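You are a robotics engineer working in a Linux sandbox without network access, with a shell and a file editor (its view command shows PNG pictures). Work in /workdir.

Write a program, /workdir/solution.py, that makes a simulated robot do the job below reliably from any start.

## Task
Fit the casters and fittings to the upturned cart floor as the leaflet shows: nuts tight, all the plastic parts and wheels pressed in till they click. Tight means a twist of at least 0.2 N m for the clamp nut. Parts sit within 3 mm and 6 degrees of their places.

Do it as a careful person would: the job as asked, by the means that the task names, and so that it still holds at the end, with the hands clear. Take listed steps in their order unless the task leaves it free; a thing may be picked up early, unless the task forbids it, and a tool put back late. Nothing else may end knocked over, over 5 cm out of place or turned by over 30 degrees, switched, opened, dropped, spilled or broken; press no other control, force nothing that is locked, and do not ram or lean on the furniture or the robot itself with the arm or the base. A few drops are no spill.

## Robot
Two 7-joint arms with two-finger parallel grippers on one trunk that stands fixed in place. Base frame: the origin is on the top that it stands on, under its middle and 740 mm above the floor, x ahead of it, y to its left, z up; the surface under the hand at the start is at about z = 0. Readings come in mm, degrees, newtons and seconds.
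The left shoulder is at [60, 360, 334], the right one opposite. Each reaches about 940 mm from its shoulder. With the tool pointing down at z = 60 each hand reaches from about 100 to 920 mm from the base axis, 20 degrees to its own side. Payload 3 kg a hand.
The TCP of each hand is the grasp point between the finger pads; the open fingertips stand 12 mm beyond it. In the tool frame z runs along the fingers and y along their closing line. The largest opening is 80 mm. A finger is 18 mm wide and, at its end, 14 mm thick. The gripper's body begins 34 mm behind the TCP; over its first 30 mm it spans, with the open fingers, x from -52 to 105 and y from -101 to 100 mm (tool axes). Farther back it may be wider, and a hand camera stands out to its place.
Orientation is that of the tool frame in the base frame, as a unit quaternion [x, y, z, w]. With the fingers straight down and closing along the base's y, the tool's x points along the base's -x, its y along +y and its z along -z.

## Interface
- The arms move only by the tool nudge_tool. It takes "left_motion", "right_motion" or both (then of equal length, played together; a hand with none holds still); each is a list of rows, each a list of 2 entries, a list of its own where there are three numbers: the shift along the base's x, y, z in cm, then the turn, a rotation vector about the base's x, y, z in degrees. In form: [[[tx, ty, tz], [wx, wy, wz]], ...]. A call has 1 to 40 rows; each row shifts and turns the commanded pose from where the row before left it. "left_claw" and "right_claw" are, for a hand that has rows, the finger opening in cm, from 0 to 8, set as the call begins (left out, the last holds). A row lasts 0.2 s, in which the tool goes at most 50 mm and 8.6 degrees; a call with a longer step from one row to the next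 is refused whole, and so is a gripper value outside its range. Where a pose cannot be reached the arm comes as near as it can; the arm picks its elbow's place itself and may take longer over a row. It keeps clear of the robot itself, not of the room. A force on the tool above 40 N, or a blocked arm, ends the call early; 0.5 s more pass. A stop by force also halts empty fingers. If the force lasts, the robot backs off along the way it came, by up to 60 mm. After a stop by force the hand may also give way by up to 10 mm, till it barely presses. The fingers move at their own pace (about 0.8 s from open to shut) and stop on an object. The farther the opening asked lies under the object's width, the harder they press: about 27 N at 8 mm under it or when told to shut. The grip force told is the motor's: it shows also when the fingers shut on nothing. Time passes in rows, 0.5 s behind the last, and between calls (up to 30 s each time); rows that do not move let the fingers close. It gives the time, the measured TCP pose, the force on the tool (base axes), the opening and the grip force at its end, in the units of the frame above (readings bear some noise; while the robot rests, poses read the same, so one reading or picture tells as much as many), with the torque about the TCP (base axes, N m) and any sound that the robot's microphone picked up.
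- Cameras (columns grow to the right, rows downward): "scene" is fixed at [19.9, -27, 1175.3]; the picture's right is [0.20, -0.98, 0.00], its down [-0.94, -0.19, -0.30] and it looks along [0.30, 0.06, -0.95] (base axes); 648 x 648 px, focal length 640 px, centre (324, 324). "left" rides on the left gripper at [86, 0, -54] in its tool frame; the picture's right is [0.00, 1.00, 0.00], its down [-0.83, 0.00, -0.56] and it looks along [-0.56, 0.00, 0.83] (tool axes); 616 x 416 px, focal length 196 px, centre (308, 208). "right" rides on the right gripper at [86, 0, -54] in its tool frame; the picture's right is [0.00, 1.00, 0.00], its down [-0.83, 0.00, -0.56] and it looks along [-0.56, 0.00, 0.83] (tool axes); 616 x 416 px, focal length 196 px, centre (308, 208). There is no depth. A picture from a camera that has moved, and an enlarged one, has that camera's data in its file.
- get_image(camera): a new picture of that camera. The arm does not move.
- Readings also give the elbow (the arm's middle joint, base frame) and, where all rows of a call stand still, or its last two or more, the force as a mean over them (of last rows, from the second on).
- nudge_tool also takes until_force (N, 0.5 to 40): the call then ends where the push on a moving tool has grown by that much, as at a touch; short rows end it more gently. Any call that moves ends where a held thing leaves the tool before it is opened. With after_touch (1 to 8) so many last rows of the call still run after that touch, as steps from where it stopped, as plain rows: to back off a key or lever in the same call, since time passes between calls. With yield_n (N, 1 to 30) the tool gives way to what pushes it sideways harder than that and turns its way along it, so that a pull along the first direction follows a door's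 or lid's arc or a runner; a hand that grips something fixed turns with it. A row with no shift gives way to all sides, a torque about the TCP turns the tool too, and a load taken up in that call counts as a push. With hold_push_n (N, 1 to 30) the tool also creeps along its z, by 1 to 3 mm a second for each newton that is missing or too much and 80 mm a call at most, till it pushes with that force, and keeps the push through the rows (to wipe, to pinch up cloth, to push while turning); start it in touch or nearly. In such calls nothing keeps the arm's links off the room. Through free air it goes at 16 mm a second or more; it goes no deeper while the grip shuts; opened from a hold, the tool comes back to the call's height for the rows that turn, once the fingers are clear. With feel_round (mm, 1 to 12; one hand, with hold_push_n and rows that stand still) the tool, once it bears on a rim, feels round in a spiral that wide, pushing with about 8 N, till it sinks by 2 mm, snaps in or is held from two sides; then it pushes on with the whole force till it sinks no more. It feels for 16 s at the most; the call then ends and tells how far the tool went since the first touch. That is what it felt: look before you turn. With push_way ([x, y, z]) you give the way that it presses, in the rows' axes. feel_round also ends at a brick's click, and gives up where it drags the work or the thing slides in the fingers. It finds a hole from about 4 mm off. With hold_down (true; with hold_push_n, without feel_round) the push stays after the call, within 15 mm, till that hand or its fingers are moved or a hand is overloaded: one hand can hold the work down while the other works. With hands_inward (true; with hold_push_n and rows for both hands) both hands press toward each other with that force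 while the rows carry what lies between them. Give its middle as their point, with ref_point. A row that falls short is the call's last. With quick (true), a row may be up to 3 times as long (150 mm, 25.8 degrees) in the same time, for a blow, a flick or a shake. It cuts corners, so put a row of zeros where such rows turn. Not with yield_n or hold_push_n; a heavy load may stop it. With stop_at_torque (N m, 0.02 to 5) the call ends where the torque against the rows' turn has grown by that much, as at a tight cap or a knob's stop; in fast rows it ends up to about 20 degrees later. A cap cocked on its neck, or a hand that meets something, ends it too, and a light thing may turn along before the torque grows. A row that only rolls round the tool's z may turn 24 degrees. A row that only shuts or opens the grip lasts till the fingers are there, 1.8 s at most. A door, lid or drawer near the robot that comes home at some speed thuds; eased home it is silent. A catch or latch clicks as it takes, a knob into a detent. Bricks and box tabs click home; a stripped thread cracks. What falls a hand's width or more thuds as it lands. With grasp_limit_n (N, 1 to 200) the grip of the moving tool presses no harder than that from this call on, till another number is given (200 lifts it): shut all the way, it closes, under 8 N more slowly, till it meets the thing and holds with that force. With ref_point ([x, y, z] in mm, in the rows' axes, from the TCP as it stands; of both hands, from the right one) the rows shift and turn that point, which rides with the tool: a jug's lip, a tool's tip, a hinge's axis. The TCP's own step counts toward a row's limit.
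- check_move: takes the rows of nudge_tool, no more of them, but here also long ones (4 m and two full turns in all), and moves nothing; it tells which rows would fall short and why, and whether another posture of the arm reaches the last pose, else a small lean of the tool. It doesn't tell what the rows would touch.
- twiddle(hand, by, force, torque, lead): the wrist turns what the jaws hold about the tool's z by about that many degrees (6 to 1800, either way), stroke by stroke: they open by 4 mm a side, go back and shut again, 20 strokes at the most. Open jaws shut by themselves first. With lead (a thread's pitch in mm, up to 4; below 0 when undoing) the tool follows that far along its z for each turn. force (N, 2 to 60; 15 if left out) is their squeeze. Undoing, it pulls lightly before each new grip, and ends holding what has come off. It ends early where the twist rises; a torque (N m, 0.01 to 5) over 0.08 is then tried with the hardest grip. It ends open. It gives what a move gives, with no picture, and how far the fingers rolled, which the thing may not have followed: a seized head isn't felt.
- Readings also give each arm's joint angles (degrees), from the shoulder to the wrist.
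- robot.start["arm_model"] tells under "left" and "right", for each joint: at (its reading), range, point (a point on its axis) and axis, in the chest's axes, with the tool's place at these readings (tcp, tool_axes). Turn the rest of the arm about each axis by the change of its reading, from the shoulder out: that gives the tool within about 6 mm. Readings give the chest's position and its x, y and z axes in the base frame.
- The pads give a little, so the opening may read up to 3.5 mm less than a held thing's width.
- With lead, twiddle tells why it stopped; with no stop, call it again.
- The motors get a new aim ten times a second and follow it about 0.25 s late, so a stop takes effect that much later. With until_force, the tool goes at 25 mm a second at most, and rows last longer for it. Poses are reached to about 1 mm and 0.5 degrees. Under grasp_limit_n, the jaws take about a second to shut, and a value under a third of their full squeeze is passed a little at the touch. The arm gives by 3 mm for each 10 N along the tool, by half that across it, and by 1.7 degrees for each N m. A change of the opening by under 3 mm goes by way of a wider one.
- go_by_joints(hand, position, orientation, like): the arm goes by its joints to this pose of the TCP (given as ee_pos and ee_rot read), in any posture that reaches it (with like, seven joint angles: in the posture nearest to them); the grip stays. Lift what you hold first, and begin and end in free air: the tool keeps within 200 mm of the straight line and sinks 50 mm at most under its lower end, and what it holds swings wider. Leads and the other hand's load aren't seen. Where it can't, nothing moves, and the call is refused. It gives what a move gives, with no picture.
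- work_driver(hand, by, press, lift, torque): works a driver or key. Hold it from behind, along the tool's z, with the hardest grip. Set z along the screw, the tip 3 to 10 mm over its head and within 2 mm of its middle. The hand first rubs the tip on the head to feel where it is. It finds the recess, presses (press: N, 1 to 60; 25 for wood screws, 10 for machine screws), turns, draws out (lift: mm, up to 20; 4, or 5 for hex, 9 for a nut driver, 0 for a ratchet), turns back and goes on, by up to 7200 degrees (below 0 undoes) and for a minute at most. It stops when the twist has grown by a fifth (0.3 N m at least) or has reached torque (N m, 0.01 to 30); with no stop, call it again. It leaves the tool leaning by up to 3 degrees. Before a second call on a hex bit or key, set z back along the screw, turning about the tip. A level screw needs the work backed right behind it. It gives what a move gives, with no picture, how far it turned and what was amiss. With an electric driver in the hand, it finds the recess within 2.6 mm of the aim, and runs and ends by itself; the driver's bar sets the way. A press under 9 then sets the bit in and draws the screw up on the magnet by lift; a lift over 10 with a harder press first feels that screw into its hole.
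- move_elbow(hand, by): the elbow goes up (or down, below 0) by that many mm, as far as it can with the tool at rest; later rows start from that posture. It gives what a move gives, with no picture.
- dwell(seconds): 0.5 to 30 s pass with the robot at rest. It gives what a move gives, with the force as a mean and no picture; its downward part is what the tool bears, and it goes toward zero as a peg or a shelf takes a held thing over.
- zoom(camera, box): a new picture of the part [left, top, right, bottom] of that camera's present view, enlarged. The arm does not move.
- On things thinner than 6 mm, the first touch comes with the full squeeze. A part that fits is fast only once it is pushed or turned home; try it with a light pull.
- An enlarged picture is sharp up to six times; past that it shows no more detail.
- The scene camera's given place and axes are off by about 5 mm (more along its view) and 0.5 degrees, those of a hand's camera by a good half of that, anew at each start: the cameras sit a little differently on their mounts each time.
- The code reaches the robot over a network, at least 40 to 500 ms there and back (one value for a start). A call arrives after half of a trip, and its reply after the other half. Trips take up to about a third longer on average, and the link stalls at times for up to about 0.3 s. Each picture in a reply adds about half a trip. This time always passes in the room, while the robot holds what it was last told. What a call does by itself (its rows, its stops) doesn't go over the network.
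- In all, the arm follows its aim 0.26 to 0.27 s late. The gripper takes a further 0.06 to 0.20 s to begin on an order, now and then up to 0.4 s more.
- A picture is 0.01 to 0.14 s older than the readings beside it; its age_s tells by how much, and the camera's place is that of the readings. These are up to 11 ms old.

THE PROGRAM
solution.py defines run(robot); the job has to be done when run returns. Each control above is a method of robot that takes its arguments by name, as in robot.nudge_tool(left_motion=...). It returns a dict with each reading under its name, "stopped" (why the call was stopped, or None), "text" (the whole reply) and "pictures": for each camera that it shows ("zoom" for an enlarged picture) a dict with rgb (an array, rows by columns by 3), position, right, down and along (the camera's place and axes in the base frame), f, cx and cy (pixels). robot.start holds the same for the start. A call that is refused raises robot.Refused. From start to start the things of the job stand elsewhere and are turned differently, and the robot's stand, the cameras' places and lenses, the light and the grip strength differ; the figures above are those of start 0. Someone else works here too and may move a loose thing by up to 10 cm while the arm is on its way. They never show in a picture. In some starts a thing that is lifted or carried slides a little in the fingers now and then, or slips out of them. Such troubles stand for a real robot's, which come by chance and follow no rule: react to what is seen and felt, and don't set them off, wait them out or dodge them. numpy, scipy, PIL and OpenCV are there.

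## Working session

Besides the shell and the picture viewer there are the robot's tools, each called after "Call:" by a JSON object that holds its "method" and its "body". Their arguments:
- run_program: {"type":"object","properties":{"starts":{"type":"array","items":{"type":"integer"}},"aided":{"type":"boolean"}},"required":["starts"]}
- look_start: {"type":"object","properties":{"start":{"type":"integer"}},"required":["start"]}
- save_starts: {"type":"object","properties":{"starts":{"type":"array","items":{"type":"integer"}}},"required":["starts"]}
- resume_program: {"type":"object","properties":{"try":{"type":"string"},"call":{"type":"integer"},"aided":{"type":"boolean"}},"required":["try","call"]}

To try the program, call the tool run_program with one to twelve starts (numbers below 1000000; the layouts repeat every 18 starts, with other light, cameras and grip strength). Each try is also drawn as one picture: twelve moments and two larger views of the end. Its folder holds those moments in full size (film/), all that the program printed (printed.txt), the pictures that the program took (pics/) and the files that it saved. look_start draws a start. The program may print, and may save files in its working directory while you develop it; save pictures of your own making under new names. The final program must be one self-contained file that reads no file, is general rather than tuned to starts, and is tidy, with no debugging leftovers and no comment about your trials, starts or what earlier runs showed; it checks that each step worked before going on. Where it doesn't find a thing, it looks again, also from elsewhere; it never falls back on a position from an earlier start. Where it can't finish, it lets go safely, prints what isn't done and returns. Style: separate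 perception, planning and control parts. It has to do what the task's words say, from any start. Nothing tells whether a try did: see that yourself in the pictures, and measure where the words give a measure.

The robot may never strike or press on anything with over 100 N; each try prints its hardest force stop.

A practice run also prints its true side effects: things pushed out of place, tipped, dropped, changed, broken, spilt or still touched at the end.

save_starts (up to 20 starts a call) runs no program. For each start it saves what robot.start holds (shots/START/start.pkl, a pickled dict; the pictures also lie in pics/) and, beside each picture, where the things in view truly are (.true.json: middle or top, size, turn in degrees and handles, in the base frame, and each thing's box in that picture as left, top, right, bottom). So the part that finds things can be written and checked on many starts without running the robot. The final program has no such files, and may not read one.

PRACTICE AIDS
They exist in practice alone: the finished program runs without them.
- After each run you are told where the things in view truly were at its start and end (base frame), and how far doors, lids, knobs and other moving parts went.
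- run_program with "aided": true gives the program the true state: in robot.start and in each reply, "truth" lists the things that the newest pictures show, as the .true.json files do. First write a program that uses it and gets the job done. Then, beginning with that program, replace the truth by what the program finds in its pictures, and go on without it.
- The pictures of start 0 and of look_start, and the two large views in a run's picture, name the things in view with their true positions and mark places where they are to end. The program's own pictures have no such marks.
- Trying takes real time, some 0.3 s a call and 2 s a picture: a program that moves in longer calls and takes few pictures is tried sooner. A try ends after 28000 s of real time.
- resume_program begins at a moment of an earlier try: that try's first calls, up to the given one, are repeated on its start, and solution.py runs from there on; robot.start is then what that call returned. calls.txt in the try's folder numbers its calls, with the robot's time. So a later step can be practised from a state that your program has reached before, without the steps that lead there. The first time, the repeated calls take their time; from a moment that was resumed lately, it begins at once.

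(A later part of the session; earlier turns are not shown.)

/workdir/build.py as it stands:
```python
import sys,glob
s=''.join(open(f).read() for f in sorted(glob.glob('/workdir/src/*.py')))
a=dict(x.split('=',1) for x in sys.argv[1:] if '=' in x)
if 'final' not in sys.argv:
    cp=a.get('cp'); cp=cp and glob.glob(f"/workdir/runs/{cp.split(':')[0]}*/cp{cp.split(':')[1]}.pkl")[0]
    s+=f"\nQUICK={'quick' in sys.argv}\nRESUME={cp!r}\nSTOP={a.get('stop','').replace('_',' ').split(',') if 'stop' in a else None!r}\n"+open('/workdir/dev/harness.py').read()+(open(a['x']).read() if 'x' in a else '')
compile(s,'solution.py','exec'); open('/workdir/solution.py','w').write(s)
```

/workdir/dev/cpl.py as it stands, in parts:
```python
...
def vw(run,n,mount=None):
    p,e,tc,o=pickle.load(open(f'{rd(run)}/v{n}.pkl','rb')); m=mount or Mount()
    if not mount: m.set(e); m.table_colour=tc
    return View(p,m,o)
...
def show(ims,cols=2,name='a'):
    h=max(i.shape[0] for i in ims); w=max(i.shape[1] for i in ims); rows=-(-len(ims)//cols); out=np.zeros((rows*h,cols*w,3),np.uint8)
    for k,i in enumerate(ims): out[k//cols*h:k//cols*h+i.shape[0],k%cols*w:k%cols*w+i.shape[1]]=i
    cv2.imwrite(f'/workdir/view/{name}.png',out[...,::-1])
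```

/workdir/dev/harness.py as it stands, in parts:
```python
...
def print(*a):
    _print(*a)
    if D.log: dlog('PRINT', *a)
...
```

```bash
cd /workdir/dev; export OMP_NUM_THREADS=1; cat > cc.py <<'E'
# cc.py run:n ... picture + colour classes
from cpl import *
C=dict(table=(60,110,200),pale=(255,255,255),black=(0,0,0),red=(255,0,0),brown=(150,70,0),wood=(220,170,90),yellow=(255,255,0))
ims=[]
for a in sys.argv[1:]:
    run,n=a.split(':'); v=vw(run,n); t0=v.mount.table_colour.copy(); c=v.colours; st=np.array([c[k] for k in C])
    im=np.array(list(C.values()),np.uint8)[st.argmax(0)]; im[st.max(0)<.5]=(0,160,0)
    print(a,t0,v.mount.table_colour); ims+=[cv2.resize(x,None,fx=.66,fy=.66,interpolation=cv2.INTER_AREA) for x in (v.rgb,im)]
show(ims,4)
E
python cc.py 022_start14:203 022_start14:208 022_start0:99 022_start16:110 022_start0:262 022_start3:165; cd ..; W=190 ./K 022_start9 97 183 | grep -v -E "CP|find_parts|= near [^d]|q0.0" | head -60
```

```text
022_start14:203 [-0.13 -0.    4.71] [-0.09 -0.01  4.73]
022_start14:208 [-0.09 -0.01  4.73] [-0.1  -0.01  4.65]
022_start0:99 [-0.18 -0.01  5.13] [-0.09 -0.    5.37]
022_start16:110 [-0.18 -0.01  4.81] [-0.14 -0.01  5.27]
022_start0:262 [-0.17 -0.    5.09] [-0.22 -0.01  4.91]
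022_start3:165 [-0.19 -0.    4.71] [-0.17 -0.01  4.96]
[97 t182] = in_hand ring q0.71 [ 0.48 -0.5 0.31 0.1 -0.08 0.1 ]
[101 t189] r 7 [ 0.69 -0.17 -13.17] {uf: 6} (457.6,66.4,34.7 y45.0 p-0.1) F [-0.1, -0.2, 0.4] M [-0.07, 0.03, -0.02] w 3.9 TOUCH 7 ( {heard: snap}
[103 t192] > fit door catch@[ 374.4 -186.5 12.4]L0,<right c12 w38 p6.0,6.0 o0 to(308.9,132.1,32.9 y-179.9 p0.0)>,(308.9,132.1,7.0 y90.1 p180.0)
[109 t197] = near door catch q0.66 door catch@[ 374.5 -186.6 12.3]L0 was [ 374.4 -186.5 12.4]
[122 t213] ! fit TROUBLE the fingers didnt get hold of the door catch
[122 t213] PRINT Trying again: the fingers didnt get hold of the door catch.
[122 t213] > recover door catch,(308.9,132.1,7.0 y90.1 p180.0)
[123 t217] r 6 [ 0. 0. 84.] {uf: 15} (374.6,-185.8,108.9 y88.5 p-0.1) F [-0.3, -0.4, -0.5] M [0.02, -0.03, -0.01] w 50.6 
[123 t217] > take_stock [],[[ 374.37 -186.52 0. ]]
[123 t217] > look_at [ 374.37 -186.52 0. ],230,230
[127 t221] = near door catch q0.64 door catch@[ 343.6 -232. 8.2]L2 was [ 344. -228.]
[127 t221] > set_aside door catch@[ 99.4 -238.2 12.3]L0,<right c31 w38 p6.0,6.0 o0 to(433.7,-135.7,19.5 y-45.0 p50.0)>
[132 t233] = near door catch q0.77 door catch@[ 99.2 -238.8 12.3]L0 was [ 99.4 -238.2 12.3]
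[132 t233] > set_aside door catch@[ 99.2 -238.8 12.3]L0,<right c31 w38 p6.0,6.0 o0 to(434.5,-136.5,20.5 y-45.0 p50.0)>
[137 t237] = near door catch q0.77 door catch@[ 99.1 -238.7 12.3]L0 was [ 99.2 -238.8 12.3]
[138 t237] check right right hand would fall short: row 2 (row 2: the arm would meet the robots body; short by 27.0 mm and 0.0 degrees; no clear posture reaches the last pose from here; it d
[138 t237] > set_aside door catch@[ 99.1 -238.7 12.3]L0,<left c42 w38 p6.0,6.0 o0 to(433.5,-134.0,20.1 y180.0 p-30.0)>
[141 t247] check left left hand would fall short: row 1 (row 1: the arm would meet the robots body; short by 331.0 mm and 46.0 degrees; another posture of the arm reaches the last pose)
[146 t259] = near door catch q0.47 door catch@[ 99.1 -238.4 12.3]L0 was [ 99.1 -238.7 12.3]
[147 t259] check left left hand would fall short: row 2 (row 2: the arm would meet the robots body; short by 60.0 mm and 0.0 degrees; another posture of the arm reaches the last pose)
[147 t259] > set_aside door catch@[ 99.1 -238.4 12.3]L0,<left c54 w38 p6.0,6.0 o0 to(431.2,-134.8,27.4 y-135.0 p60.0)>
[149 t259] check left left hand would fall short: row 10, 11, 12, 13, 14, 15, 16, 17, 18, 19, 20, 21, 22, 23, 24, 25 (row 10: the arm would meet the robots body; short by 1.0 mm and 5.0 degr
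[150 t259] check left left hand would fall short: row 11, 12, 13, 14, 15, 16, 17, 18, 19, 20, 21, 22, 23, 24, 25 (row 11: the arm would meet the robots body; short by 1.0 mm and 4.0 degrees;
[151 t259] check left left hand would fall short: row 10, 11, 12, 13, 14, 15, 16, 17, 18, 19, 20, 21, 22, 23, 24, 25 (row 10: the arm would meet the robots body; short by 1.0 mm and 5.0 degr
[152 t259] check left left hand would fall short: row 11, 12, 13, 14, 15, 16, 17, 18, 19, 20, 21, 22, 23, 24, 25 (row 11: the arm would meet the robots body; short by 1.0 mm and 4.0 degrees;
[153 t259] check left left hand would fall short: row 10, 11, 12, 13, 14, 15, 16, 17, 18, 19, 20, 21, 22, 23, 24, 25 (row 10: the arm would meet the robots body; short by 1.0 mm and 5.0 degr
[153 t259] > ease left
[154 t263] l 3 [ 0. 0. 121.1] (100.0,-234.9,196.0 y-119.6 p-29.9) F [-1.1, -0.1, 0.2] M [-0.01, 0.01, 0.03] w 79.7 left hand out of reach, approached as far as the arm can: row 3 (row 3: the
[155 t263] REFUSED go_by_joints it found no way there; nothing moved
[155 t263] ! ease TROUBLE go_by_joints was refused: it found no way there; nothing moved
[155 t263] ! set_aside TROUBLE go_by_joints was refused: it found no way there; nothing moved
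[155 t263] PRINT Trying again: go_by_joints was refused: it found no way there; nothing moved.
[155 t263] > recover door catch,(308.9,132.1,7.0 y90.1 p180.0)
[155 t263] > take_stock [],[[ 99.05 -238.74 0. ]]
[155 t263] > look_at [ 99.05 -238.74 0. ],230,230
[162 t282] = near door catch q0.65 door catch@[ 99.1 -238.6 12.3]L0 was [ 96. -242.]
[162 t282] > set_aside door catch@[ 99.1 -238.6 12.3]L0,<left c57 w38 p6.0,6.0 o0 to(431.2,-134.8,27.4 y-135.0 p60.0)>
[165 t292] check left left hand would fall short: row 1 (row 1: joint 2, 4 at its end (1 is at the shoulder); short by 653.0 mm and 124.0 degrees; another posture of the arm reaches the last
[170 t303] = near door catch q0.74 door catch@[ 99.1 -238.9 12.4]L0 was [ 99.1 -238.6 12.3]
[183 t326] = in_hand door catch q0.78 [ 0.68 0. 0.2 0.01 0.09 -0.02]
```

View /workdir/view/a.png

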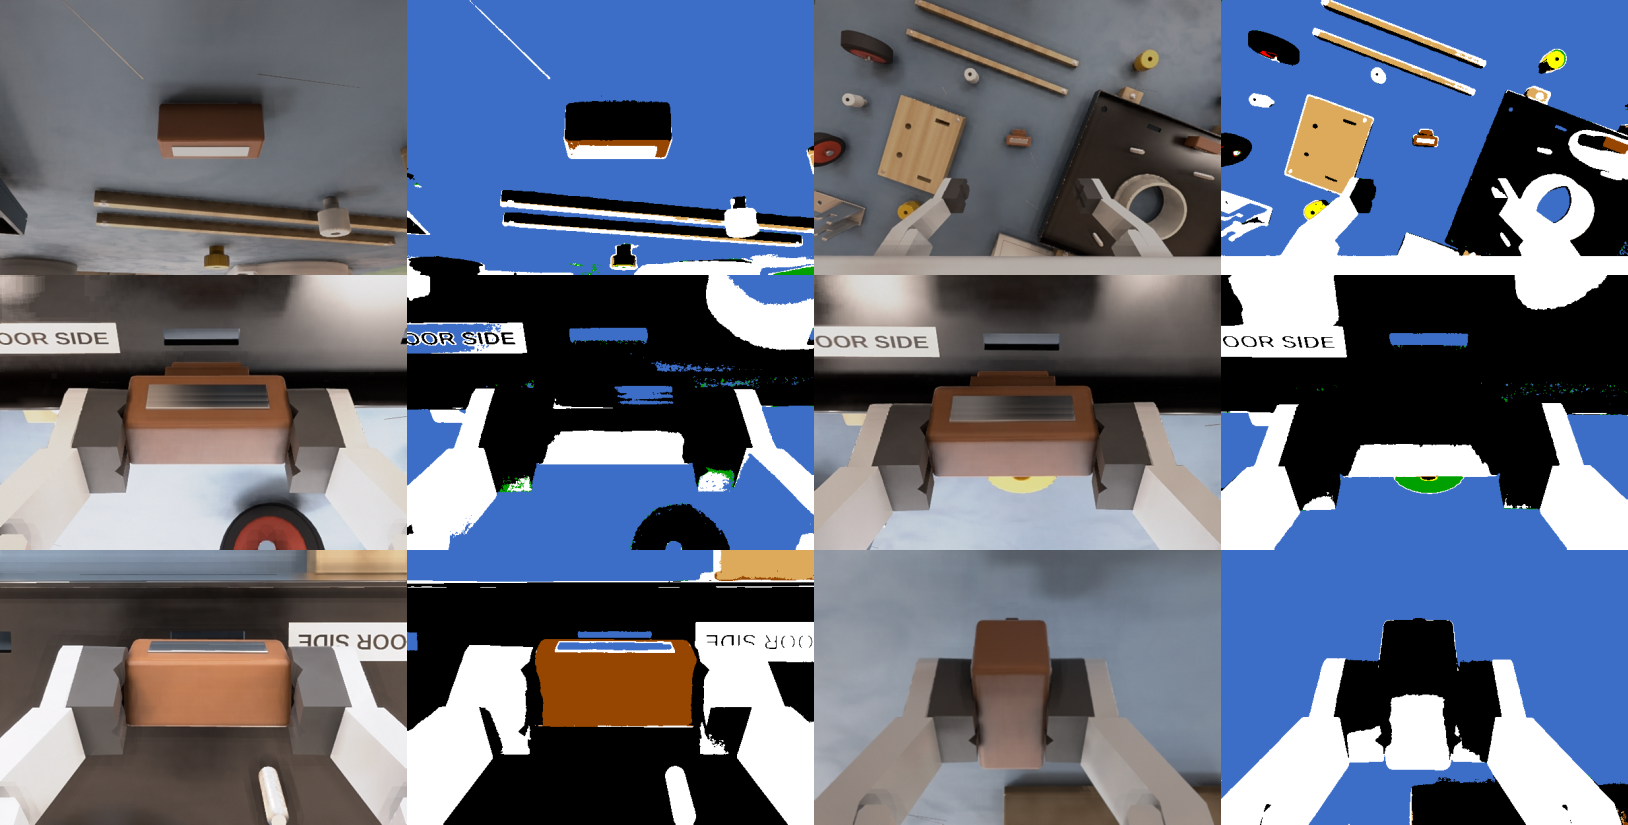

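```bash
cd /workdir; W=170 ./L 022_start9 109 123 | head -20; W=170 ./L 022_start14 167 192 | grep -v "= near" | head -8;  grep -n -B8 "left the tool" runs/022_start14/log.txt | head -14 | cut -c1-220; cd dev; export OMP_NUM_THREADS=1; cat > t10.py <<'E'
from cpl import *
for run,n,pts in (('022_start14',203,[(320,180),(320,205),(320,228)]),('022_start16',110,[(300,175),(215,200),(300,205),(300,275)]),('022_start0',99,[(300,160),(215,200),(300,185),(300,260)]),('022_start3',165,[(310,140),(310,260)])):
    v=vw(run,n); c=v.colours; r,g,b=cv2.split(np.log(v.rgb.astype(np.float32)+4)); ch=np.stack([r-b,g-(r+b)/2,(r+g+b)/3],2)-v.mount.table_colour
    for x,y in pts:
        w,l,li=ch[y-2:y+3,x-2:x+3].mean((0,1)); print(run,n,v.rgb[y,x],f'warm{w:.2f} hue{l/max(w,.3):.2f} light{li:.2f}',{k:round(float(c[k][y,x]),1) for k in c if c[k][y,x]>.05})
E
python t10.py
```

```text
[109 t197] = near door catch q0.66 door catch@[ 374.5 -186.6 12.3]L0 was [ 374.4 -186.5 12.4]
[111 t199] r 1 [-0.15 -0.51 -0.8 ] {claw: 5.0} (374.6,-185.8,86.8 y88.5 p0.0) F [-0.6, 0.1, 0.4] M [0.02, 0.01, 0.0] w 49.5 
[112 t202] r 9 [ -0.05 -0.81 -40.1 ] {uf: 4} (376.0,-185.4,47.7 y89.0 p-0.2) F [0.1, 0.4, 1.1] M [-0.02, 0.04, -0.01] w 49.5 
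[113 t203] r 2 [-1. -1. -1.] (374.2,-185.9,45.8 y89.0 p-0.2) F [0.1, -0.4, 0.5] M [0.01, 0.02, 0.0] w 49.5 
[114 t204] r 2 [ 0. -1. 1.] (374.3,-185.6,47.0 y89.0 p-0.2) F [0.4, 0.7, 0.0] M [-0.01, 0.0, -0.02] w 49.5 
[115 t205] r 2 [ 0. -1. 0.] (374.7,-187.1,46.9 y89.0 p-0.2) F [0.7, 0.1, 0.0] M [0.03, 0.02, 0.0] w 49.5 
[116 t206] r 5 [ -0.15 0.49 -21. ] {uf: 4} (374.1,-187.9,26.1 y88.5 p-0.1) F [-0.4, -0.2, -0.7] M [0.0, 0.02, -0.01] w 49.5 
[117 t207] r 2 [0. 1. 0.] (374.2,-185.3,26.0 y88.5 p-0.1) F [-0.5, 0.1, -0.5] M [-0.01, -0.03, 0.01] w 49.5 
[118 t208] r 2 [ 0. -1. 0.] (373.5,-186.8,26.2 y88.5 p-0.1) F [0.6, 0.2, -0.1] M [-0.02, 0.01, 0.01] w 49.5 
[119 t209] r 2 [1. 0. 0.] (375.2,-186.3,26.1 y88.5 p-0.1) F [-0.7, -0.7, -0.1] M [-0.02, 0.0, 0.04] w 49.5 
[120 t210] r 2 [-1. 0. 0.] (374.0,-186.8,26.0 y88.5 p-0.1) F [0.6, -0.5, 0.2] M [0.01, 0.02, 0.0] w 49.5 
[121 t211] r 1 [0. 0. 0.] {claw: 0.0} (374.0,-186.8,26.0 y88.5 p-0.1) F [-0.1, 0.9, 0.7] M [-0.01, -0.02, -0.01] w 0.0 
[122 t213] r 1 [0. 0. 0.] {claw: 5.0} (374.0,-186.8,26.0 y88.5 p-0.1) F [0.0, 0.2, -0.6] M [0.02, 0.0, 0.0] w 50.6 
[122 t213] ! fit TROUBLE the fingers didnt get hold of the door catch
[122 t213] PRINT Trying again: the fingers didnt get hold of the door catch.
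[122 t213] > recover door catch,(308.9,132.1,7.0 y90.1 p180.0)
[123 t217] r 6 [ 0. 0. 84.] {uf: 15} (374.6,-185.8,108.9 y88.5 p-0.1) F [-0.3, -0.4, -0.5] M [0.02, -0.03, -0.01] w 50.6 
[123 t217] > take_stock [],[[ 374.37 -186.52 0. ]]
[123 t217] > look_at [ 374.37 -186.52 0. ],230,230
[167 t312] = in_hand wheel q0.80 [-0.27 0.12 -0.11 -0.02 -0.13 -0. ]
[168 t314] r 6 [-1. 0. -9.] (516.3,-407.3,50.4 y-0.3 p4.7) F [0.3, 0.2, -1.2] M [-0.03, -0.02, 0.0] w 20.0 
[169 t316] r 2 [ 1. 1. -1.] (517.7,-406.3,50.3 y-0.2 p4.7) F [-0.1, -0.8, -0.7] M [-0.02, 0.02, 0.0] w 20.0 
[170 t316] r 2 [ 0. 0. -1.] (517.0,-406.1,49.0 y-0.3 p4.7) F [0.2, 0.8, 0.4] M [0.0, 0.01, -0.01] w 20.0 
[171 t319] r 8 [ 0.3 -0.02 -7.02] {uf: 2} (516.6,-407.0,43.1 y0.3 p5.2) F [0.0, 0.7, 0.0] M [-0.02, 0.01, 0.02] w 20.0 TOUCH 8 ( 
[172 t320] r 1 [0. 0. 0.] {claw: 3.2} (516.6,-407.1,43.0 y0.2 p5.2) F [0.5, 0.5, 0.0] M [0.01, -0.02, -0.02] w 32.3 
[173 t322] r 3 [ 0. 0. 45.] {uf: 12} (516.3,-407.3,88.6 y0.2 p5.2) F [0.2, -0.1, -0.3] M [0.01, -0.04, 0.01] w 32.3 
[173 t322] CP door catch [308.65 59.69 7. ]
66-[58 t120 r304]    nudge l 2 [0. 1. 1.]  (450.3,96.0,62.1 y-68.8 p0.2) F [1.6, 1.0, 0.4] M [-0.02, 0.01, 0.0] w 41.9   
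67-[59 t121 r305]    nudge l 2 [1. 0. 0.]  (451.5,96.8,62.3 y-68.8 p0.2) F [-0.2, -0.2, 0.0] M [-0.03, 0.0, 0.0] w 41.9   
68-[60 t122 r306]    nudge l 2 [ 0. -1.  0.]  (452.4,95.7,61.9 y-68.8 p0.2) F [0.2, -0.7, 0.4] M [-0.01, 0.01, 0.0] w 41.9   
69-[61 t123 r307]    nudge l 2 [-1.  0.  0.]  (451.2,95.8,62.0 y-68.8 p0.2) F [0.8, 0.6, 0.0] M [-0.02, -0.01, -0.01] w 41.9   
70-[62 t124 r309]    nudge l 6 [ -0.22  -0.32 -29.1 ] {'until_force': 4} (451.1,95.2,33.3 y-68.2 p-0.2) F [-0.3, -0.4, 0.7] M [-0.01, -0.01, -0.04] w 41.9   
71-[63 t126 r310]    nudge l 1 [0. 0. 0.] {'left_claw': 0.0} (451.1,95.3,33.3 y-68.2 p-0.2) F [-0.4, 0.6, 0.1] M [-0.05, -0.06, -0.04] w 29.7   
72-[64 t131 r319]    nudge l 24 [-20.96  -6.26  33.41] {'until_force': 12} (431.7,88.3,65.8 y-68.6 p40.0) F [0.3, -0.1, -1.0] M [0.03, -0.01, -0.02] w 29.7   
73-[65 t133 r321]    nudge l 1 [ 0.  0. 30.] {'until_force': 12} (430.4,88.0,97.2 y-68.8 p40.1) F [-0.6, 0.6, -0.3] M [0.01, -0.01, -0.01] w 0.0   
74:[67 t134 r322]    nudge l 1 [ 0.   0.  37.8]  (430.6,87.9,97.4 y-68.7 p40.0) F [-0.6, 0.3, 0.3] M [-0.02, -0.03, 0.02] w 0.0 stopped in row 1 (left hand): the held thing left the tool; the commanded pose is now the me
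75:[67 t134 r322] ! set_aside TROUBLE the left hand didn't get there: stopped in row 1 (left hand): the held thing left the tool; the commanded pose is now the measured one
76:[67 t134 r322] PRINT Trying again: the left hand didn't get there: stopped in row 1 (left hand): the held thing left the tool; the commanded pose is now the measured one.
022_start14 203 [60 36 24] warm0.93 hue-0.05 light-1.03 {'black': 1.0, 'brown': 0.2}
022_start14 203 [68 40 27] warm0.93 hue-0.05 light-0.90 {'black': 1.0, 'brown': 0.7}
022_start14 203 [191 186 182] warm0.14 hue0.02 light0.52 {'table': 0.2, 'pale': 0.6}
022_start16 110 [89 52 31] warm1.12 hue-0.01 light-1.24 {'black': 1.0}
022_start16 110 [106  97  94] warm0.25 hue-0.03 light-0.65 {'black': 1.0}
022_start16 110 [56 51 49] warm0.27 hue-0.03 light-1.25 {'black': 1.0}
022_start16 110 [161 128 119] warm0.44 hue-0.15 light-0.34 {'pale': 0.9, 'black': 0.4, 'red': 0.1, 'brown': 0.1}
022_start0 99 [127  74  45] warm1.08 hue-0.01 light-1.01 {'black': 1.0, 'brown': 0.3}
022_start0 99 [139  85  52] warm1.04 hue-0.00 light-0.89 {'black': 1.0, 'brown': 0.7}
022_start0 99 [62 56 54] warm0.22 hue-0.05 light-1.24 {'black': 1.0}
022_start0 99 [186 154 144] warm0.34 hue-0.16 light-0.28 {'pale': 1.0, 'black': 0.3}
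022_start3 165 [86 55 38] warm0.92 hue-0.05 light-0.85 {'black': 1.0, 'brown': 0.9}
022_start3 165 [125 102  93] warm0.44 hue-0.10 light-0.27 {'pale': 1.0, 'black': 0.2, 'brown': 0.2}
```

```bash
cd /workdir && wc -l src/*.py dev/harness.py build.py
```

```text
   190 src/00_geometry.py
   198 src/10_models.py
   469 src/20_vision.py
   417 src/30_planning.py
   160 src/40_control.py
   470 src/50_job.py
   103 dev/harness.py
     7 build.py
  2014 total
```

```bash
cd /workdir && cat src/00_geometry.py src/10_models.py
```

```text
"""Fits the casters and fittings to the upturned cart floor, in the order of the leaflet.

Sections: geometry and models, perception, planning, control, the job.
Lengths are in mm, angles in degrees; a pose is a 4 x 4 matrix, in the base frame unless said otherwise.
"""
import contextlib
import itertools
from dataclasses import dataclass, field
from functools import cached_property

import cv2
import numpy as np
from scipy import ndimage
from scipy.spatial import ConvexHull
from scipy.spatial.transform import Rotation

# ======================================================================================================
# Geometry
# ======================================================================================================

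HANDS = ("left", "right")
UP = np.array([0.0, 0.0, 1.0])
inv = np.linalg.inv
norm = np.linalg.norm


class Trouble(Exception):
    """A step didn't go as planned."""


def shift(x=0.0, y=0.0, z=0.0):
    pose = np.eye(4)
    pose[:3, 3] = x, y, z
    return pose


def turn(x=0.0, y=0.0, z=0.0):
    """The rotation by the rotation vector (x, y, z)."""
    pose = np.eye(4)
    pose[:3, :3] = cv2.Rodrigues(np.radians([float(x), float(y), float(z)]))[0]
    return pose


def frame(axes, origin):
    """The pose with the given x, y and z axes."""
    pose = shift(*origin)
    pose[:3, :3] = np.transpose(axes)
    return pose


def rotation_of(pose):
    """The rotation vector of a pose."""
    return Rotation.from_matrix(pose[..., :3, :3]).as_rotvec(degrees=True)


def apply(pose, points):
    """The points carried by a pose, or by each of an array of poses."""
    return np.asarray(points, float) @ pose[..., :3, :3].swapaxes(-1, -2) + (
        pose[:3, 3] if pose.ndim == 2 else pose[..., None, :3, 3])


def moved(pose, step, about=None):
    """The pose shifted by step[:3] and turned by step[3:], along and about the outer axes."""
    about = pose[:3, 3] if about is None else about
    return shift(*(about + step[:3])) @ turn(*step[3:6]) @ shift(*-about) @ pose


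def step_between(start, end):
    return np.r_[end[:3, 3] - start[:3, 3], rotation_of(end @ inv(start))]


def unit(vectors):
    return vectors / np.maximum(norm(vectors, axis=-1, keepdims=True), 1e-12)


def heading(vector):
    return np.degrees(np.arctan2(vector[1], vector[0]))


def angle_between(a, b):
    return np.degrees(np.arccos(np.clip(unit(a) @ unit(b), -1, 1)))


def tool_pose(point, yaw=0.0, pitch=0.0):
    """Fingers down. At yaw 0 the camera is on the robot's side; a pitch above 0 raises the camera."""
    return shift(*point) @ turn(z=yaw) @ turn(y=180 + pitch)


def hull(points):
    """The triangles of a convex solid, wound outward."""
    solid = ConvexHull(np.asarray(points, float))
    triangles = solid.points[solid.simplices]
    normals = np.cross(triangles[:, 1] - triangles[:, 0], triangles[:, 2] - triangles[:, 0])
    inward = np.sum(normals * solid.equations[:, :3], axis=1) < 0
    triangles[inward] = triangles[inward][:, ::-1]
    return triangles


def box(xs, ys, zs, bevel=0.0):
    middle = np.mean([xs, ys, zs], axis=1)
    return hull([corner - bevel * np.sign(corner - middle) * (1 - keep)
                 for corner in np.array(list(itertools.product(xs, ys, zs)), float) for keep in np.eye(3)])


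def skin(loops):
    """The triangles between successive closed loops of points."""
    a, d = np.asarray(loops[:-1], float), np.asarray(loops[1:], float)
    b, c = np.roll(a, -1, axis=1), np.roll(d, -1, axis=1)
    triangles = np.concatenate([np.stack([a, b, c], axis=2), np.stack([a, c, d], axis=2)]).reshape(-1, 3, 3)
    return triangles[norm(np.cross(triangles[:, 1] - triangles[:, 0], triangles[:, 2] - triangles[:, 0]), axis=1) > 1e-9]


def circle(radius, z, x=0.0, y=0.0, sides=24):
    angles = np.arange(sides) * 2 * np.pi / sides
    return np.c_[x + radius * np.cos(angles), y + radius * np.sin(angles), np.full(sides, z)]


def rectangle(xs, ys, z):
    return np.array([[xs[0], ys[0], z], [xs[1], ys[0], z], [xs[1], ys[1], z], [xs[0], ys[1], z]], float)


def lathe(profile, x=0.0, y=0.0, sides=24):
    """The solid of revolution of (radius, z) pairs that run outward, upward and back in."""
    return skin([circle(radius, z, x, y, sides) for radius, z in profile])


def extrusion(outline, xs):
    """The prism along x over a counter-clockwise outline of (y, z) pairs."""
    loops = [np.array([(x, y, z) for y, z in outline], float) for x in xs]
    left, ears = list(range(len(outline))), []
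    while len(left) > 2:
        for ear in zip(np.roll(left, 1), left, np.roll(left, -1)):
            corners = loops[0][list(ear)]
            sides = np.cross(np.roll(corners, -1, axis=0) - corners, loops[0][left][:, None] - corners)[..., 0]
            if np.all(sides > -1e-9, axis=1).sum() == 3 and sides[left.index(ear[2]), 0] > 1e-9:
                ears.append(ear)
                left.remove(ear[1])
                break
    return np.concatenate([skin(loops), loops[0][np.array(ears)[:, ::-1]], loops[1][np.array(ears)]])


class Shape:
    """A triangle mesh with points sampled along its edges and along the lines (marks) drawn on it."""

    def __init__(self, *solids, marks=(), spacing=1.5, creases=True):
        self.triangles = np.concatenate(solids)
        self.corners = np.unique(self.triangles.reshape(-1, 3).round(4), axis=0)
        self.middle = (self.corners.min(axis=0) + self.corners.max(axis=0)) / 2
        self.radius = norm(self.corners - self.middle, axis=1).max()
        self.skin = surface(self.triangles, max(3.0, self.radius / 8))
        edges = [(*edge, creases and edge[2] @ edge[3] < 0.62) for solid in solids for edge in self._edges(solid)]
        for loop in marks:
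            normal = unit(np.cross(loop[1] - loop[0], loop[2] - loop[1]))
            edges += [(a, b, normal, normal, True) for a, b in zip(loop, np.roll(loop, -1, axis=0))]
        rows = []
        for a, b, first, second, sharp in edges:
            count = max(1, round(norm(b - a) / spacing))
            rows += [np.r_[a + (b - a) * (i + 0.5) / count, unit(b - a), first, second, sharp] for i in range(count)]
        self.points, self.tangents, self.first, self.second, sharp = np.split(np.array(rows), [3, 6, 9, 12], axis=1)
        self.sharp = sharp[:, 0] > 0

    @staticmethod
    def _edges(solid):
        normals = {}
        for triangle in solid:
            normal = unit(np.cross(triangle[1] - triangle[0], triangle[2] - triangle[0]))
            for ends in itertools.combinations(sorted(map(tuple, triangle.round(4) + 0.0)), 2):
                normals.setdefault(ends, []).append(normal)
        return [(np.array(a), np.array(b), *pair)
                for (a, b), pair in normals.items() if len(pair) == 2 and pair[0] @ pair[1] < 0.9995]


def surface(triangles, spacing):
    """Points all over the triangles."""
    points = []
    for a, b, c in triangles:
        count = int(np.ceil(max(norm(b - a), norm(c - a), norm(c - b)) / spacing * 1.5))
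        i, j = np.triu_indices(count + 1)
        points.append(a + np.outer(i / count, b - a) + np.outer(1 - j / count, c - a))
    points = np.concatenate([triangles.reshape(-1, 3)] + points)
    return points[np.unique(np.round(points / spacing), axis=0, return_index=True)[1]]


def buried(points, triangles):
    """Which of the points lie inside the solid: above them, more faces look up than down."""
    corners = triangles[None] - points[:, None, None]
    ahead = np.roll(corners, -1, axis=2)
    areas = corners[..., 0] * ahead[..., 1] - corners[..., 1] * ahead[..., 0]
    facing = np.all(areas > 0, axis=2) * 1 - np.all(areas < 0, axis=2)
    return np.sum(facing * (facing * np.sum(areas * np.roll(corners[..., 2], 1, axis=2), axis=2) > 0), axis=1) > 0

# ======================================================================================================
# Models of the hand, the work and the parts. A part's frame has z up as the part is fitted.
# ======================================================================================================

ROUND = tuple(range(0, 360, 15))
FINGER_TIP, PAD_HALF_WIDTH, PAD_ROOT = 12.4, 8.7, -5.1
FINGER = np.concatenate([
    hull([(side * x, y, z) for side in (-1, 1) for y in (0, 14.2)
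          for x, z in ((PAD_HALF_WIDTH, PAD_ROOT), (PAD_HALF_WIDTH, 10.2), (6.5, FINGER_TIP))]),
    hull([(side * x, y, z) for side in (-1, 1)
          for x, y, z in ((9, 8, -5), (9, 15, -5), (10.5, 14, -25), (10.5, 26, -25), (10.5, 14, -34), (10.5, 26, -34))])])
FINGER_STRIPE = np.array([(PAD_HALF_WIDTH + 0.1, y, z) for y, z in ((9.2, -5.8), (14.3, -5.8), (14.3, 9.6), (9.2, 9.6))])
STRIPE_MARKS = [Shape(loop[None, :3], marks=[loop], spacing=0.4) for loop in (FINGER_STRIPE, FINGER_STRIPE[::-1] * [1, -1, 1])]
PALM = box((-22, 22), (-101, 101), (-100, -34))
HAND_BODY = np.concatenate([
    PALM, box((-52, 0), (-18, 18), (-100, -45.6)), lathe([(48, -260), (48, -100)], sides=12),
    hull([(x, y, z) for y in (-14, 14) for x, z in ((95.5, -47.5), (109, -68), (91, -100), (22, -100), (22, -70), (76, -60))])])

FLOOR_TOP, FLOOR_UNDERSIDE, RIM_TOP, STUD_TOP = 17.0, 14.0, 27.0, 37.0
FLOOR_XS, FLOOR_YS, HOLE_RADIUS, DOOR_LINE = (-137.1, 110.3), (-140.0, 140.0), 45.7, -118.1
STUDS = [(x, y) for x in (75.0, -75.0) for y in (55.0, -55.0)]
SLOTS = [(DOOR_LINE, y) for y in (36.0, -36.0)]
PIVOT_HOLES = [(DOOR_LINE, y) for y in (120.0, -120.0)]
RAIL_SHEET, FORK_SHEET, FORK_HOLE, FORK_PRONGS, AXLE_HEIGHT = 2.0, 2.5, -31.0, 24.0, 31.5


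def floor_plate():
    corners = rectangle(FLOOR_XS, FLOOR_YS, FLOOR_TOP)
    border = np.concatenate([np.linspace(a, b, 12, endpoint=False) for a, b in zip(corners, np.roll(corners, -1, axis=0))])
    hole = np.roll(circle(HOLE_RADIUS, FLOOR_TOP, sides=48), -30, axis=0)
    return skin([border, hole, hole - 0.8 * UP, hole * [1.2, 1.2, 1] - 0.8 * UP])


FLOOR_MARKS = ([rectangle((x - 3.3, x + 3.3), (y - 11.4, y + 11.4), FLOOR_TOP - 0.3) for x, y in SLOTS]
               + [circle(4.8, FLOOR_TOP - 0.3, x, y) for x, y in PIVOT_HOLES]
               + [rectangle((-124.5, -111.7), (60.6, 105.5), FLOOR_TOP + 0.1)])
FLOOR_FACE = Shape(floor_plate(), *[lathe([(3.15, FLOOR_TOP), (3.15, STUD_TOP - 1.6), (1.6, STUD_TOP), (0, STUD_TOP)], x, y, 16)
                                    for x, y in STUDS], marks=FLOOR_MARKS, creases=False)
FLOOR_RIM = skin([rectangle(np.add(FLOOR_XS, (inset, -inset)), np.add(FLOOR_YS, (inset, -inset)), z)
                  for inset, z in ((0, FLOOR_TOP - 2), (0, RIM_TOP), (2, RIM_TOP), (2, FLOOR_TOP))])


@dataclass
class Hold:
    """A way to pinch a part: across axis, with the pads somewhere on the patch (points of the middle plane)."""
    patch: np.ndarray
    axis: np.ndarray
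    width: float
    cost: float = 0.0

    @property
    def rough(self):
        """Whether it only does for moving the part about, not for fitting it."""
        return self.cost >= 20


def holds_across(yaws, width, along, heights, across=0.0, cost=0.0):
    """Holds that close along the part's y turned by each yaw; the patch spans along and heights."""
    patch = np.array([(x, across, z) for x in np.arange(along[0], along[1] + 0.1, 1.5)
                      for z in np.arange(heights[0], heights[1] + 0.1)])
    return [Hold(apply(turn(z=yaw), patch), turn(z=yaw)[:3, 1], width, cost) for yaw in yaws]


def hold_by_ends(length, radius):
    """A hold along the z of a part, good for moving it while it lies on its side."""
    return [Hold(np.concatenate([circle(radius * share, length / 2, sides=12) for share in (0.3, 0.6, 1)]), UP, length, 20)]


@dataclass(eq=False)
class Kind:
    name: str
    shape: Shape
    colours: tuple
    count: int = 1
    yaws: tuple = (0, 180)                           # the turns about z that leave it alike
    tilts: tuple = ((0, 0, 0),)                      # the ways in which it can lie; it is fitted in the first
    holds: list = field(default_factory=list)
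    balance: tuple = (0.0, 0.0, 0.0)                 # the centre of mass
    reversible: bool = False                         # alike when turned over
    trim: tuple = ()                                 # colours that small pieces of it may have
    details: list = field(default_factory=list)      # shapes of the holes that the main shape leaves out
    raised: float = 0.0                              # the height of its lowest point at rest

    def __post_init__(self):
        self.likes = np.array([turn(z=yaw) @ turn(x=flip) for yaw in self.yaws for flip in (0, 180)[:1 + self.reversible]])
        self.rests = []
        for tilt in self.tilts:
            x, y, _ = apply(turn(*tilt), self.shape.middle)
            self.rests.append(shift(-x, -y, self.raised - apply(turn(*tilt), self.shape.corners)[:, 2].min()) @ turn(*tilt))

    def period(self, rest):
        """The least turn about the vertical after which it looks the same."""
        return next(yaw for yaw in (15, 180, 360)
                    if np.abs(rest @ self.likes - turn(z=yaw) @ rest)[:, :3, :3].max(axis=(1, 2)).min() < 0.01)

    def nearest(self, pose, reference):
        """Of the poses that put the part alike, the one that is turned least from a reference."""
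        alike = pose @ self.likes
        pose = alike[np.sum(alike[:, :3, :3] * reference[:3, :3], axis=(1, 2)).argmax()]
        return pose @ turn(z=rotation_of(inv(pose) @ reference)[2]) if self.yaws == ROUND else pose

    def lie(self, pose):
        """The index of the way of lying that is nearest to a pose."""
        return int(np.argmax([((pose @ self.likes)[:, 2, :3] @ rest[2, :3]).max() for rest in self.rests]))


@dataclass(eq=False)
class Thing:
    kind: Kind
    pose: np.ndarray
    fitted: bool = False

    @property
    def middle(self):
        return apply(self.pose, self.kind.shape.middle)

    @property
    def triangles(self):
        return apply(self.pose, self.kind.shape.triangles)

    def overlaps(self, other):
        """Whether a good share of the smaller of two things lies inside the larger."""
        small, large = sorted((self, other), key=lambda thing: thing.kind.shape.radius)
        if norm(small.middle - large.middle) > small.kind.shape.radius + large.kind.shape.radius:
            return False
        points = small.kind.shape.skin
        return buried(apply(small.pose, points[::1 + len(points) // 150]) + 1.5 * UP, large.triangles).mean() > 0.22


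def fork_shape():
    half = [(18, FORK_SHEET), (13, 39.8), (6.4, 39.8), (4.3, 36.5), (4.3, 27.5)]
    outline = [(FORK_PRONGS + y, z) for y, z in half + [(-y, z) for y, z in half[::-1]]]
    return Shape(box((-17, 17), (-45, 45), (0, FORK_SHEET)), extrusion(outline, (-15, -12)), extrusion(outline, (12, 15)),
                 marks=[circle(3.75, FORK_SHEET + 0.02, 0, FORK_HOLE)], spacing=1.0)


def wheel_shape():
    half = [(0, 16.8), (4, 16.8), (4, 10.7), (17.1, 10.7), (17.1, 10.4), (22.4, 10.4), (24.9, 8)]
    return Shape(lathe([(radius, -z) for radius, z in half] + half[::-1], sides=32), spacing=1.0)


RING = Kind("ring", Shape(lathe([(41, 0), (44.8, 0), (44.8, 8), (50.8, 8), (50.8, 11), (44.8, 11), (44.8, 28), (41, 28),
                                 (41, 0)], sides=48)),
            ("pale",), 1, ROUND, ((0, 0, 0), (180, 0, 0)), holds_across(ROUND, 4, (-6, 6), (13, 28), 43), (0, 0, 13))
CATCH = Kind("door catch", Shape(box((-18.9, 18.9), (-7.8, 7.8), (10, 24.7), 0.55), box((-10.9, 10.9), (-2.75, 2.75), (3, 10)),
                                 box((-9.3, 9.3), (-1.7, 1.7), (0, 3)), box((-14, 14), (-8.2, 8.2), (13.3, 21)), spacing=0.7),
             ("brown",), 2, (0, 180), ((0, 0, 0), (0, 48, 0), (90, 0, 0), (0, 90, 0), (180, 0, 0)),
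             holds_across([0], 16, (-12, 12), (11, 24)) + holds_across([90], 38, (-6, 6), (11, 24)) + hold_by_ends(25, 4),
             (0, 0, 16), trim=("pale",))
BUSH = Kind("pivot bush", Shape(lathe([(0, 0), (3.7, 0), (4.6, 2), (4.6, 10), (8.2, 10), (9, 10.8), (9, 22.8), (8, 23.8), (0, 23.8)]),
                                marks=[circle(3, 23.85)], spacing=0.7),
            ("pale",), 2, ROUND, ((0, 0, 0), (64, 0, 0), (90, 0, 0), (180, 0, 0)),
            holds_across(ROUND[:12], 18, (0, 0), (11, 23)) + hold_by_ends(24, 3.5), (0, 0, 15))
RAIL = Kind("axle rail", Shape(extrusion([(-20, 0), (20, 0), (20, 13.8), (18, 13.8), (18, RAIL_SHEET), (-18, RAIL_SHEET),
                                          (-18, 13.8), (-20, 13.8)], (-134, 134)), spacing=2.5),
            ("pale",), 2, (0, 180), ((0, 0, 0),),
            [hold for x in (0, -25, 25, -40, 40) for hold in holds_across([0], 40, (x - 9, x + 9), (1, 13))
             + holds_across([0, 180], 2, (x - 9, x + 9), (3, 13), 19, cost=10)], (0, 0, 4),
            details=[Shape(lathe([(7, RAIL_SHEET), (3.6, RAIL_SHEET), (3.6, 0), (7, 0)], x, sides=60)) for x in (-55, 55)])
FORK = Kind("caster fork", fork_shape(), ("pale",), 4, (0,), ((0, 0, 0), (0, 87, 0), (0, -87, 0), (-147, 0, 0), (180, 0, 0)),
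            holds_across([90], 30, (11, 32), (12, 34))
            + [hold for x in (-15, 12) for hold in holds_across([0], 33, (x, x + 3), (16, 34), FORK_PRONGS, cost=25)], (0, 11, 10))
NUT = Kind("clamp nut", Shape(lathe([(3.4, 0), (8, 0), (8, 10), (12.9, 10), (12.9, 21.4), (12.6, 21.7), (3.4, 21.7), (3.4, 0)]),
                              spacing=0.7),
           ("yellow",), 4, ROUND, ((0, 0, 0), (64, 0, 0), (90, 0, 0), (180, 0, 0)),
           holds_across(ROUND[:12], 26, (0, 0), (10, 22)) + hold_by_ends(22, 6), (0, 0, 13))
WHEEL = Kind("wheel", wheel_shape(), ("black", "red"), 4, ROUND, ((90, 0, 0), (19, 0, 0), (0, 0, 0)),
             [Hold(np.concatenate([circle(radius, 0, sides=60) for radius in range(10, 23, 2)]), UP, 21)]
             + holds_across(ROUND[:12], 50, (0, 0), (-8, 8), cost=15), reversible=True)
PARTS = (RAIL, RING, FORK, WHEEL, NUT, CATCH, BUSH)

FLOOR = Kind("cart floor", Shape(FLOOR_FACE.triangles, FLOOR_RIM, marks=FLOOR_MARKS, spacing=3, creases=False), ("black",),
             yaws=(0,), raised=FLOOR_TOP - 2)
BATTENS = Kind("battens", Shape(*[box((-163, 137), (y - 15, y + 15), (0, FLOOR_UNDERSIDE)) for y in (-85, 85)], spacing=4),
               ("wood", "pale"))
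LEAFLET = Kind("leaflet", Shape(skin([rectangle((z * 0.525, 188 - z * 0.19), (-210, 210), z) for z in np.linspace(0, 262, 27)]),
                                hull(np.r_[rectangle((1, 187), (-209, 209), 0), rectangle((0, 188), (-210, 210), 0.1)]),
                                spacing=5), ("pale", "black", "yellow", "brown", "red", "wood"), yaws=(0,))
CARTON = Kind("carton", Shape(box((-80, 80), (-110, 110), (0, 110)), spacing=4), ("wood", "brown", "yellow"))
BLOCK = Kind("block", Shape(box((-66.2, 66.2), (-50.1, 50.1), (0, 16)), spacing=2), ("wood",))
STRIPS = Kind("strips", Shape(*[box((x - 4.2, x + 4.2), (-131.6, 131.6), (0, 8)) for x in (-23, 23)], spacing=2),
              ("wood", "pale"))
ARM_FOOT = Kind("arm foot", Shape(lathe([(0, 0), (72, 0), (72, 140), (60, 150), (60, 300), (0, 300)]),
                                  hull([(x, side * y, z) for side in (-1, 1) for z in (0, 20) for x, y in ((25, 75), (-20, 97), (-150, 60))]),
                                  spacing=10), ("pale", "black"))
POST_FOOT = Kind("post", Shape(lathe([(0, 0), (47, 0), (47, 15), (12, 15), (12, 300), (0, 300)]), spacing=10), ("pale", "black"))


FORK_SEATS = [shift(x, y, FLOOR_TOP + RAIL_SHEET) @ turn(z=0 if y > 0 else 180) @ shift(y=-FORK_HOLE) for x, y in STUDS]
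SEATS = {                                            # in the floor's frame, in the order of the leaflet
    RING: [shift(z=FLOOR_TOP - 8)],
    CATCH: [shift(x, y, FLOOR_TOP - 10) @ turn(z=90) for x, y in SLOTS],
    BUSH: [shift(x, y, FLOOR_TOP - 10) for x, y in PIVOT_HOLES],
    RAIL: [shift(x, 0, FLOOR_TOP) @ turn(z=90) for x, _ in STUDS[::2]],
    FORK: FORK_SEATS,
    NUT: [shift(x, y, FLOOR_TOP + RAIL_SHEET + FORK_SHEET) for x, y in STUDS],
    WHEEL: [seat @ shift(0, FORK_PRONGS, AXLE_HEIGHT) @ turn(y=90) for seat in FORK_SEATS]}
```

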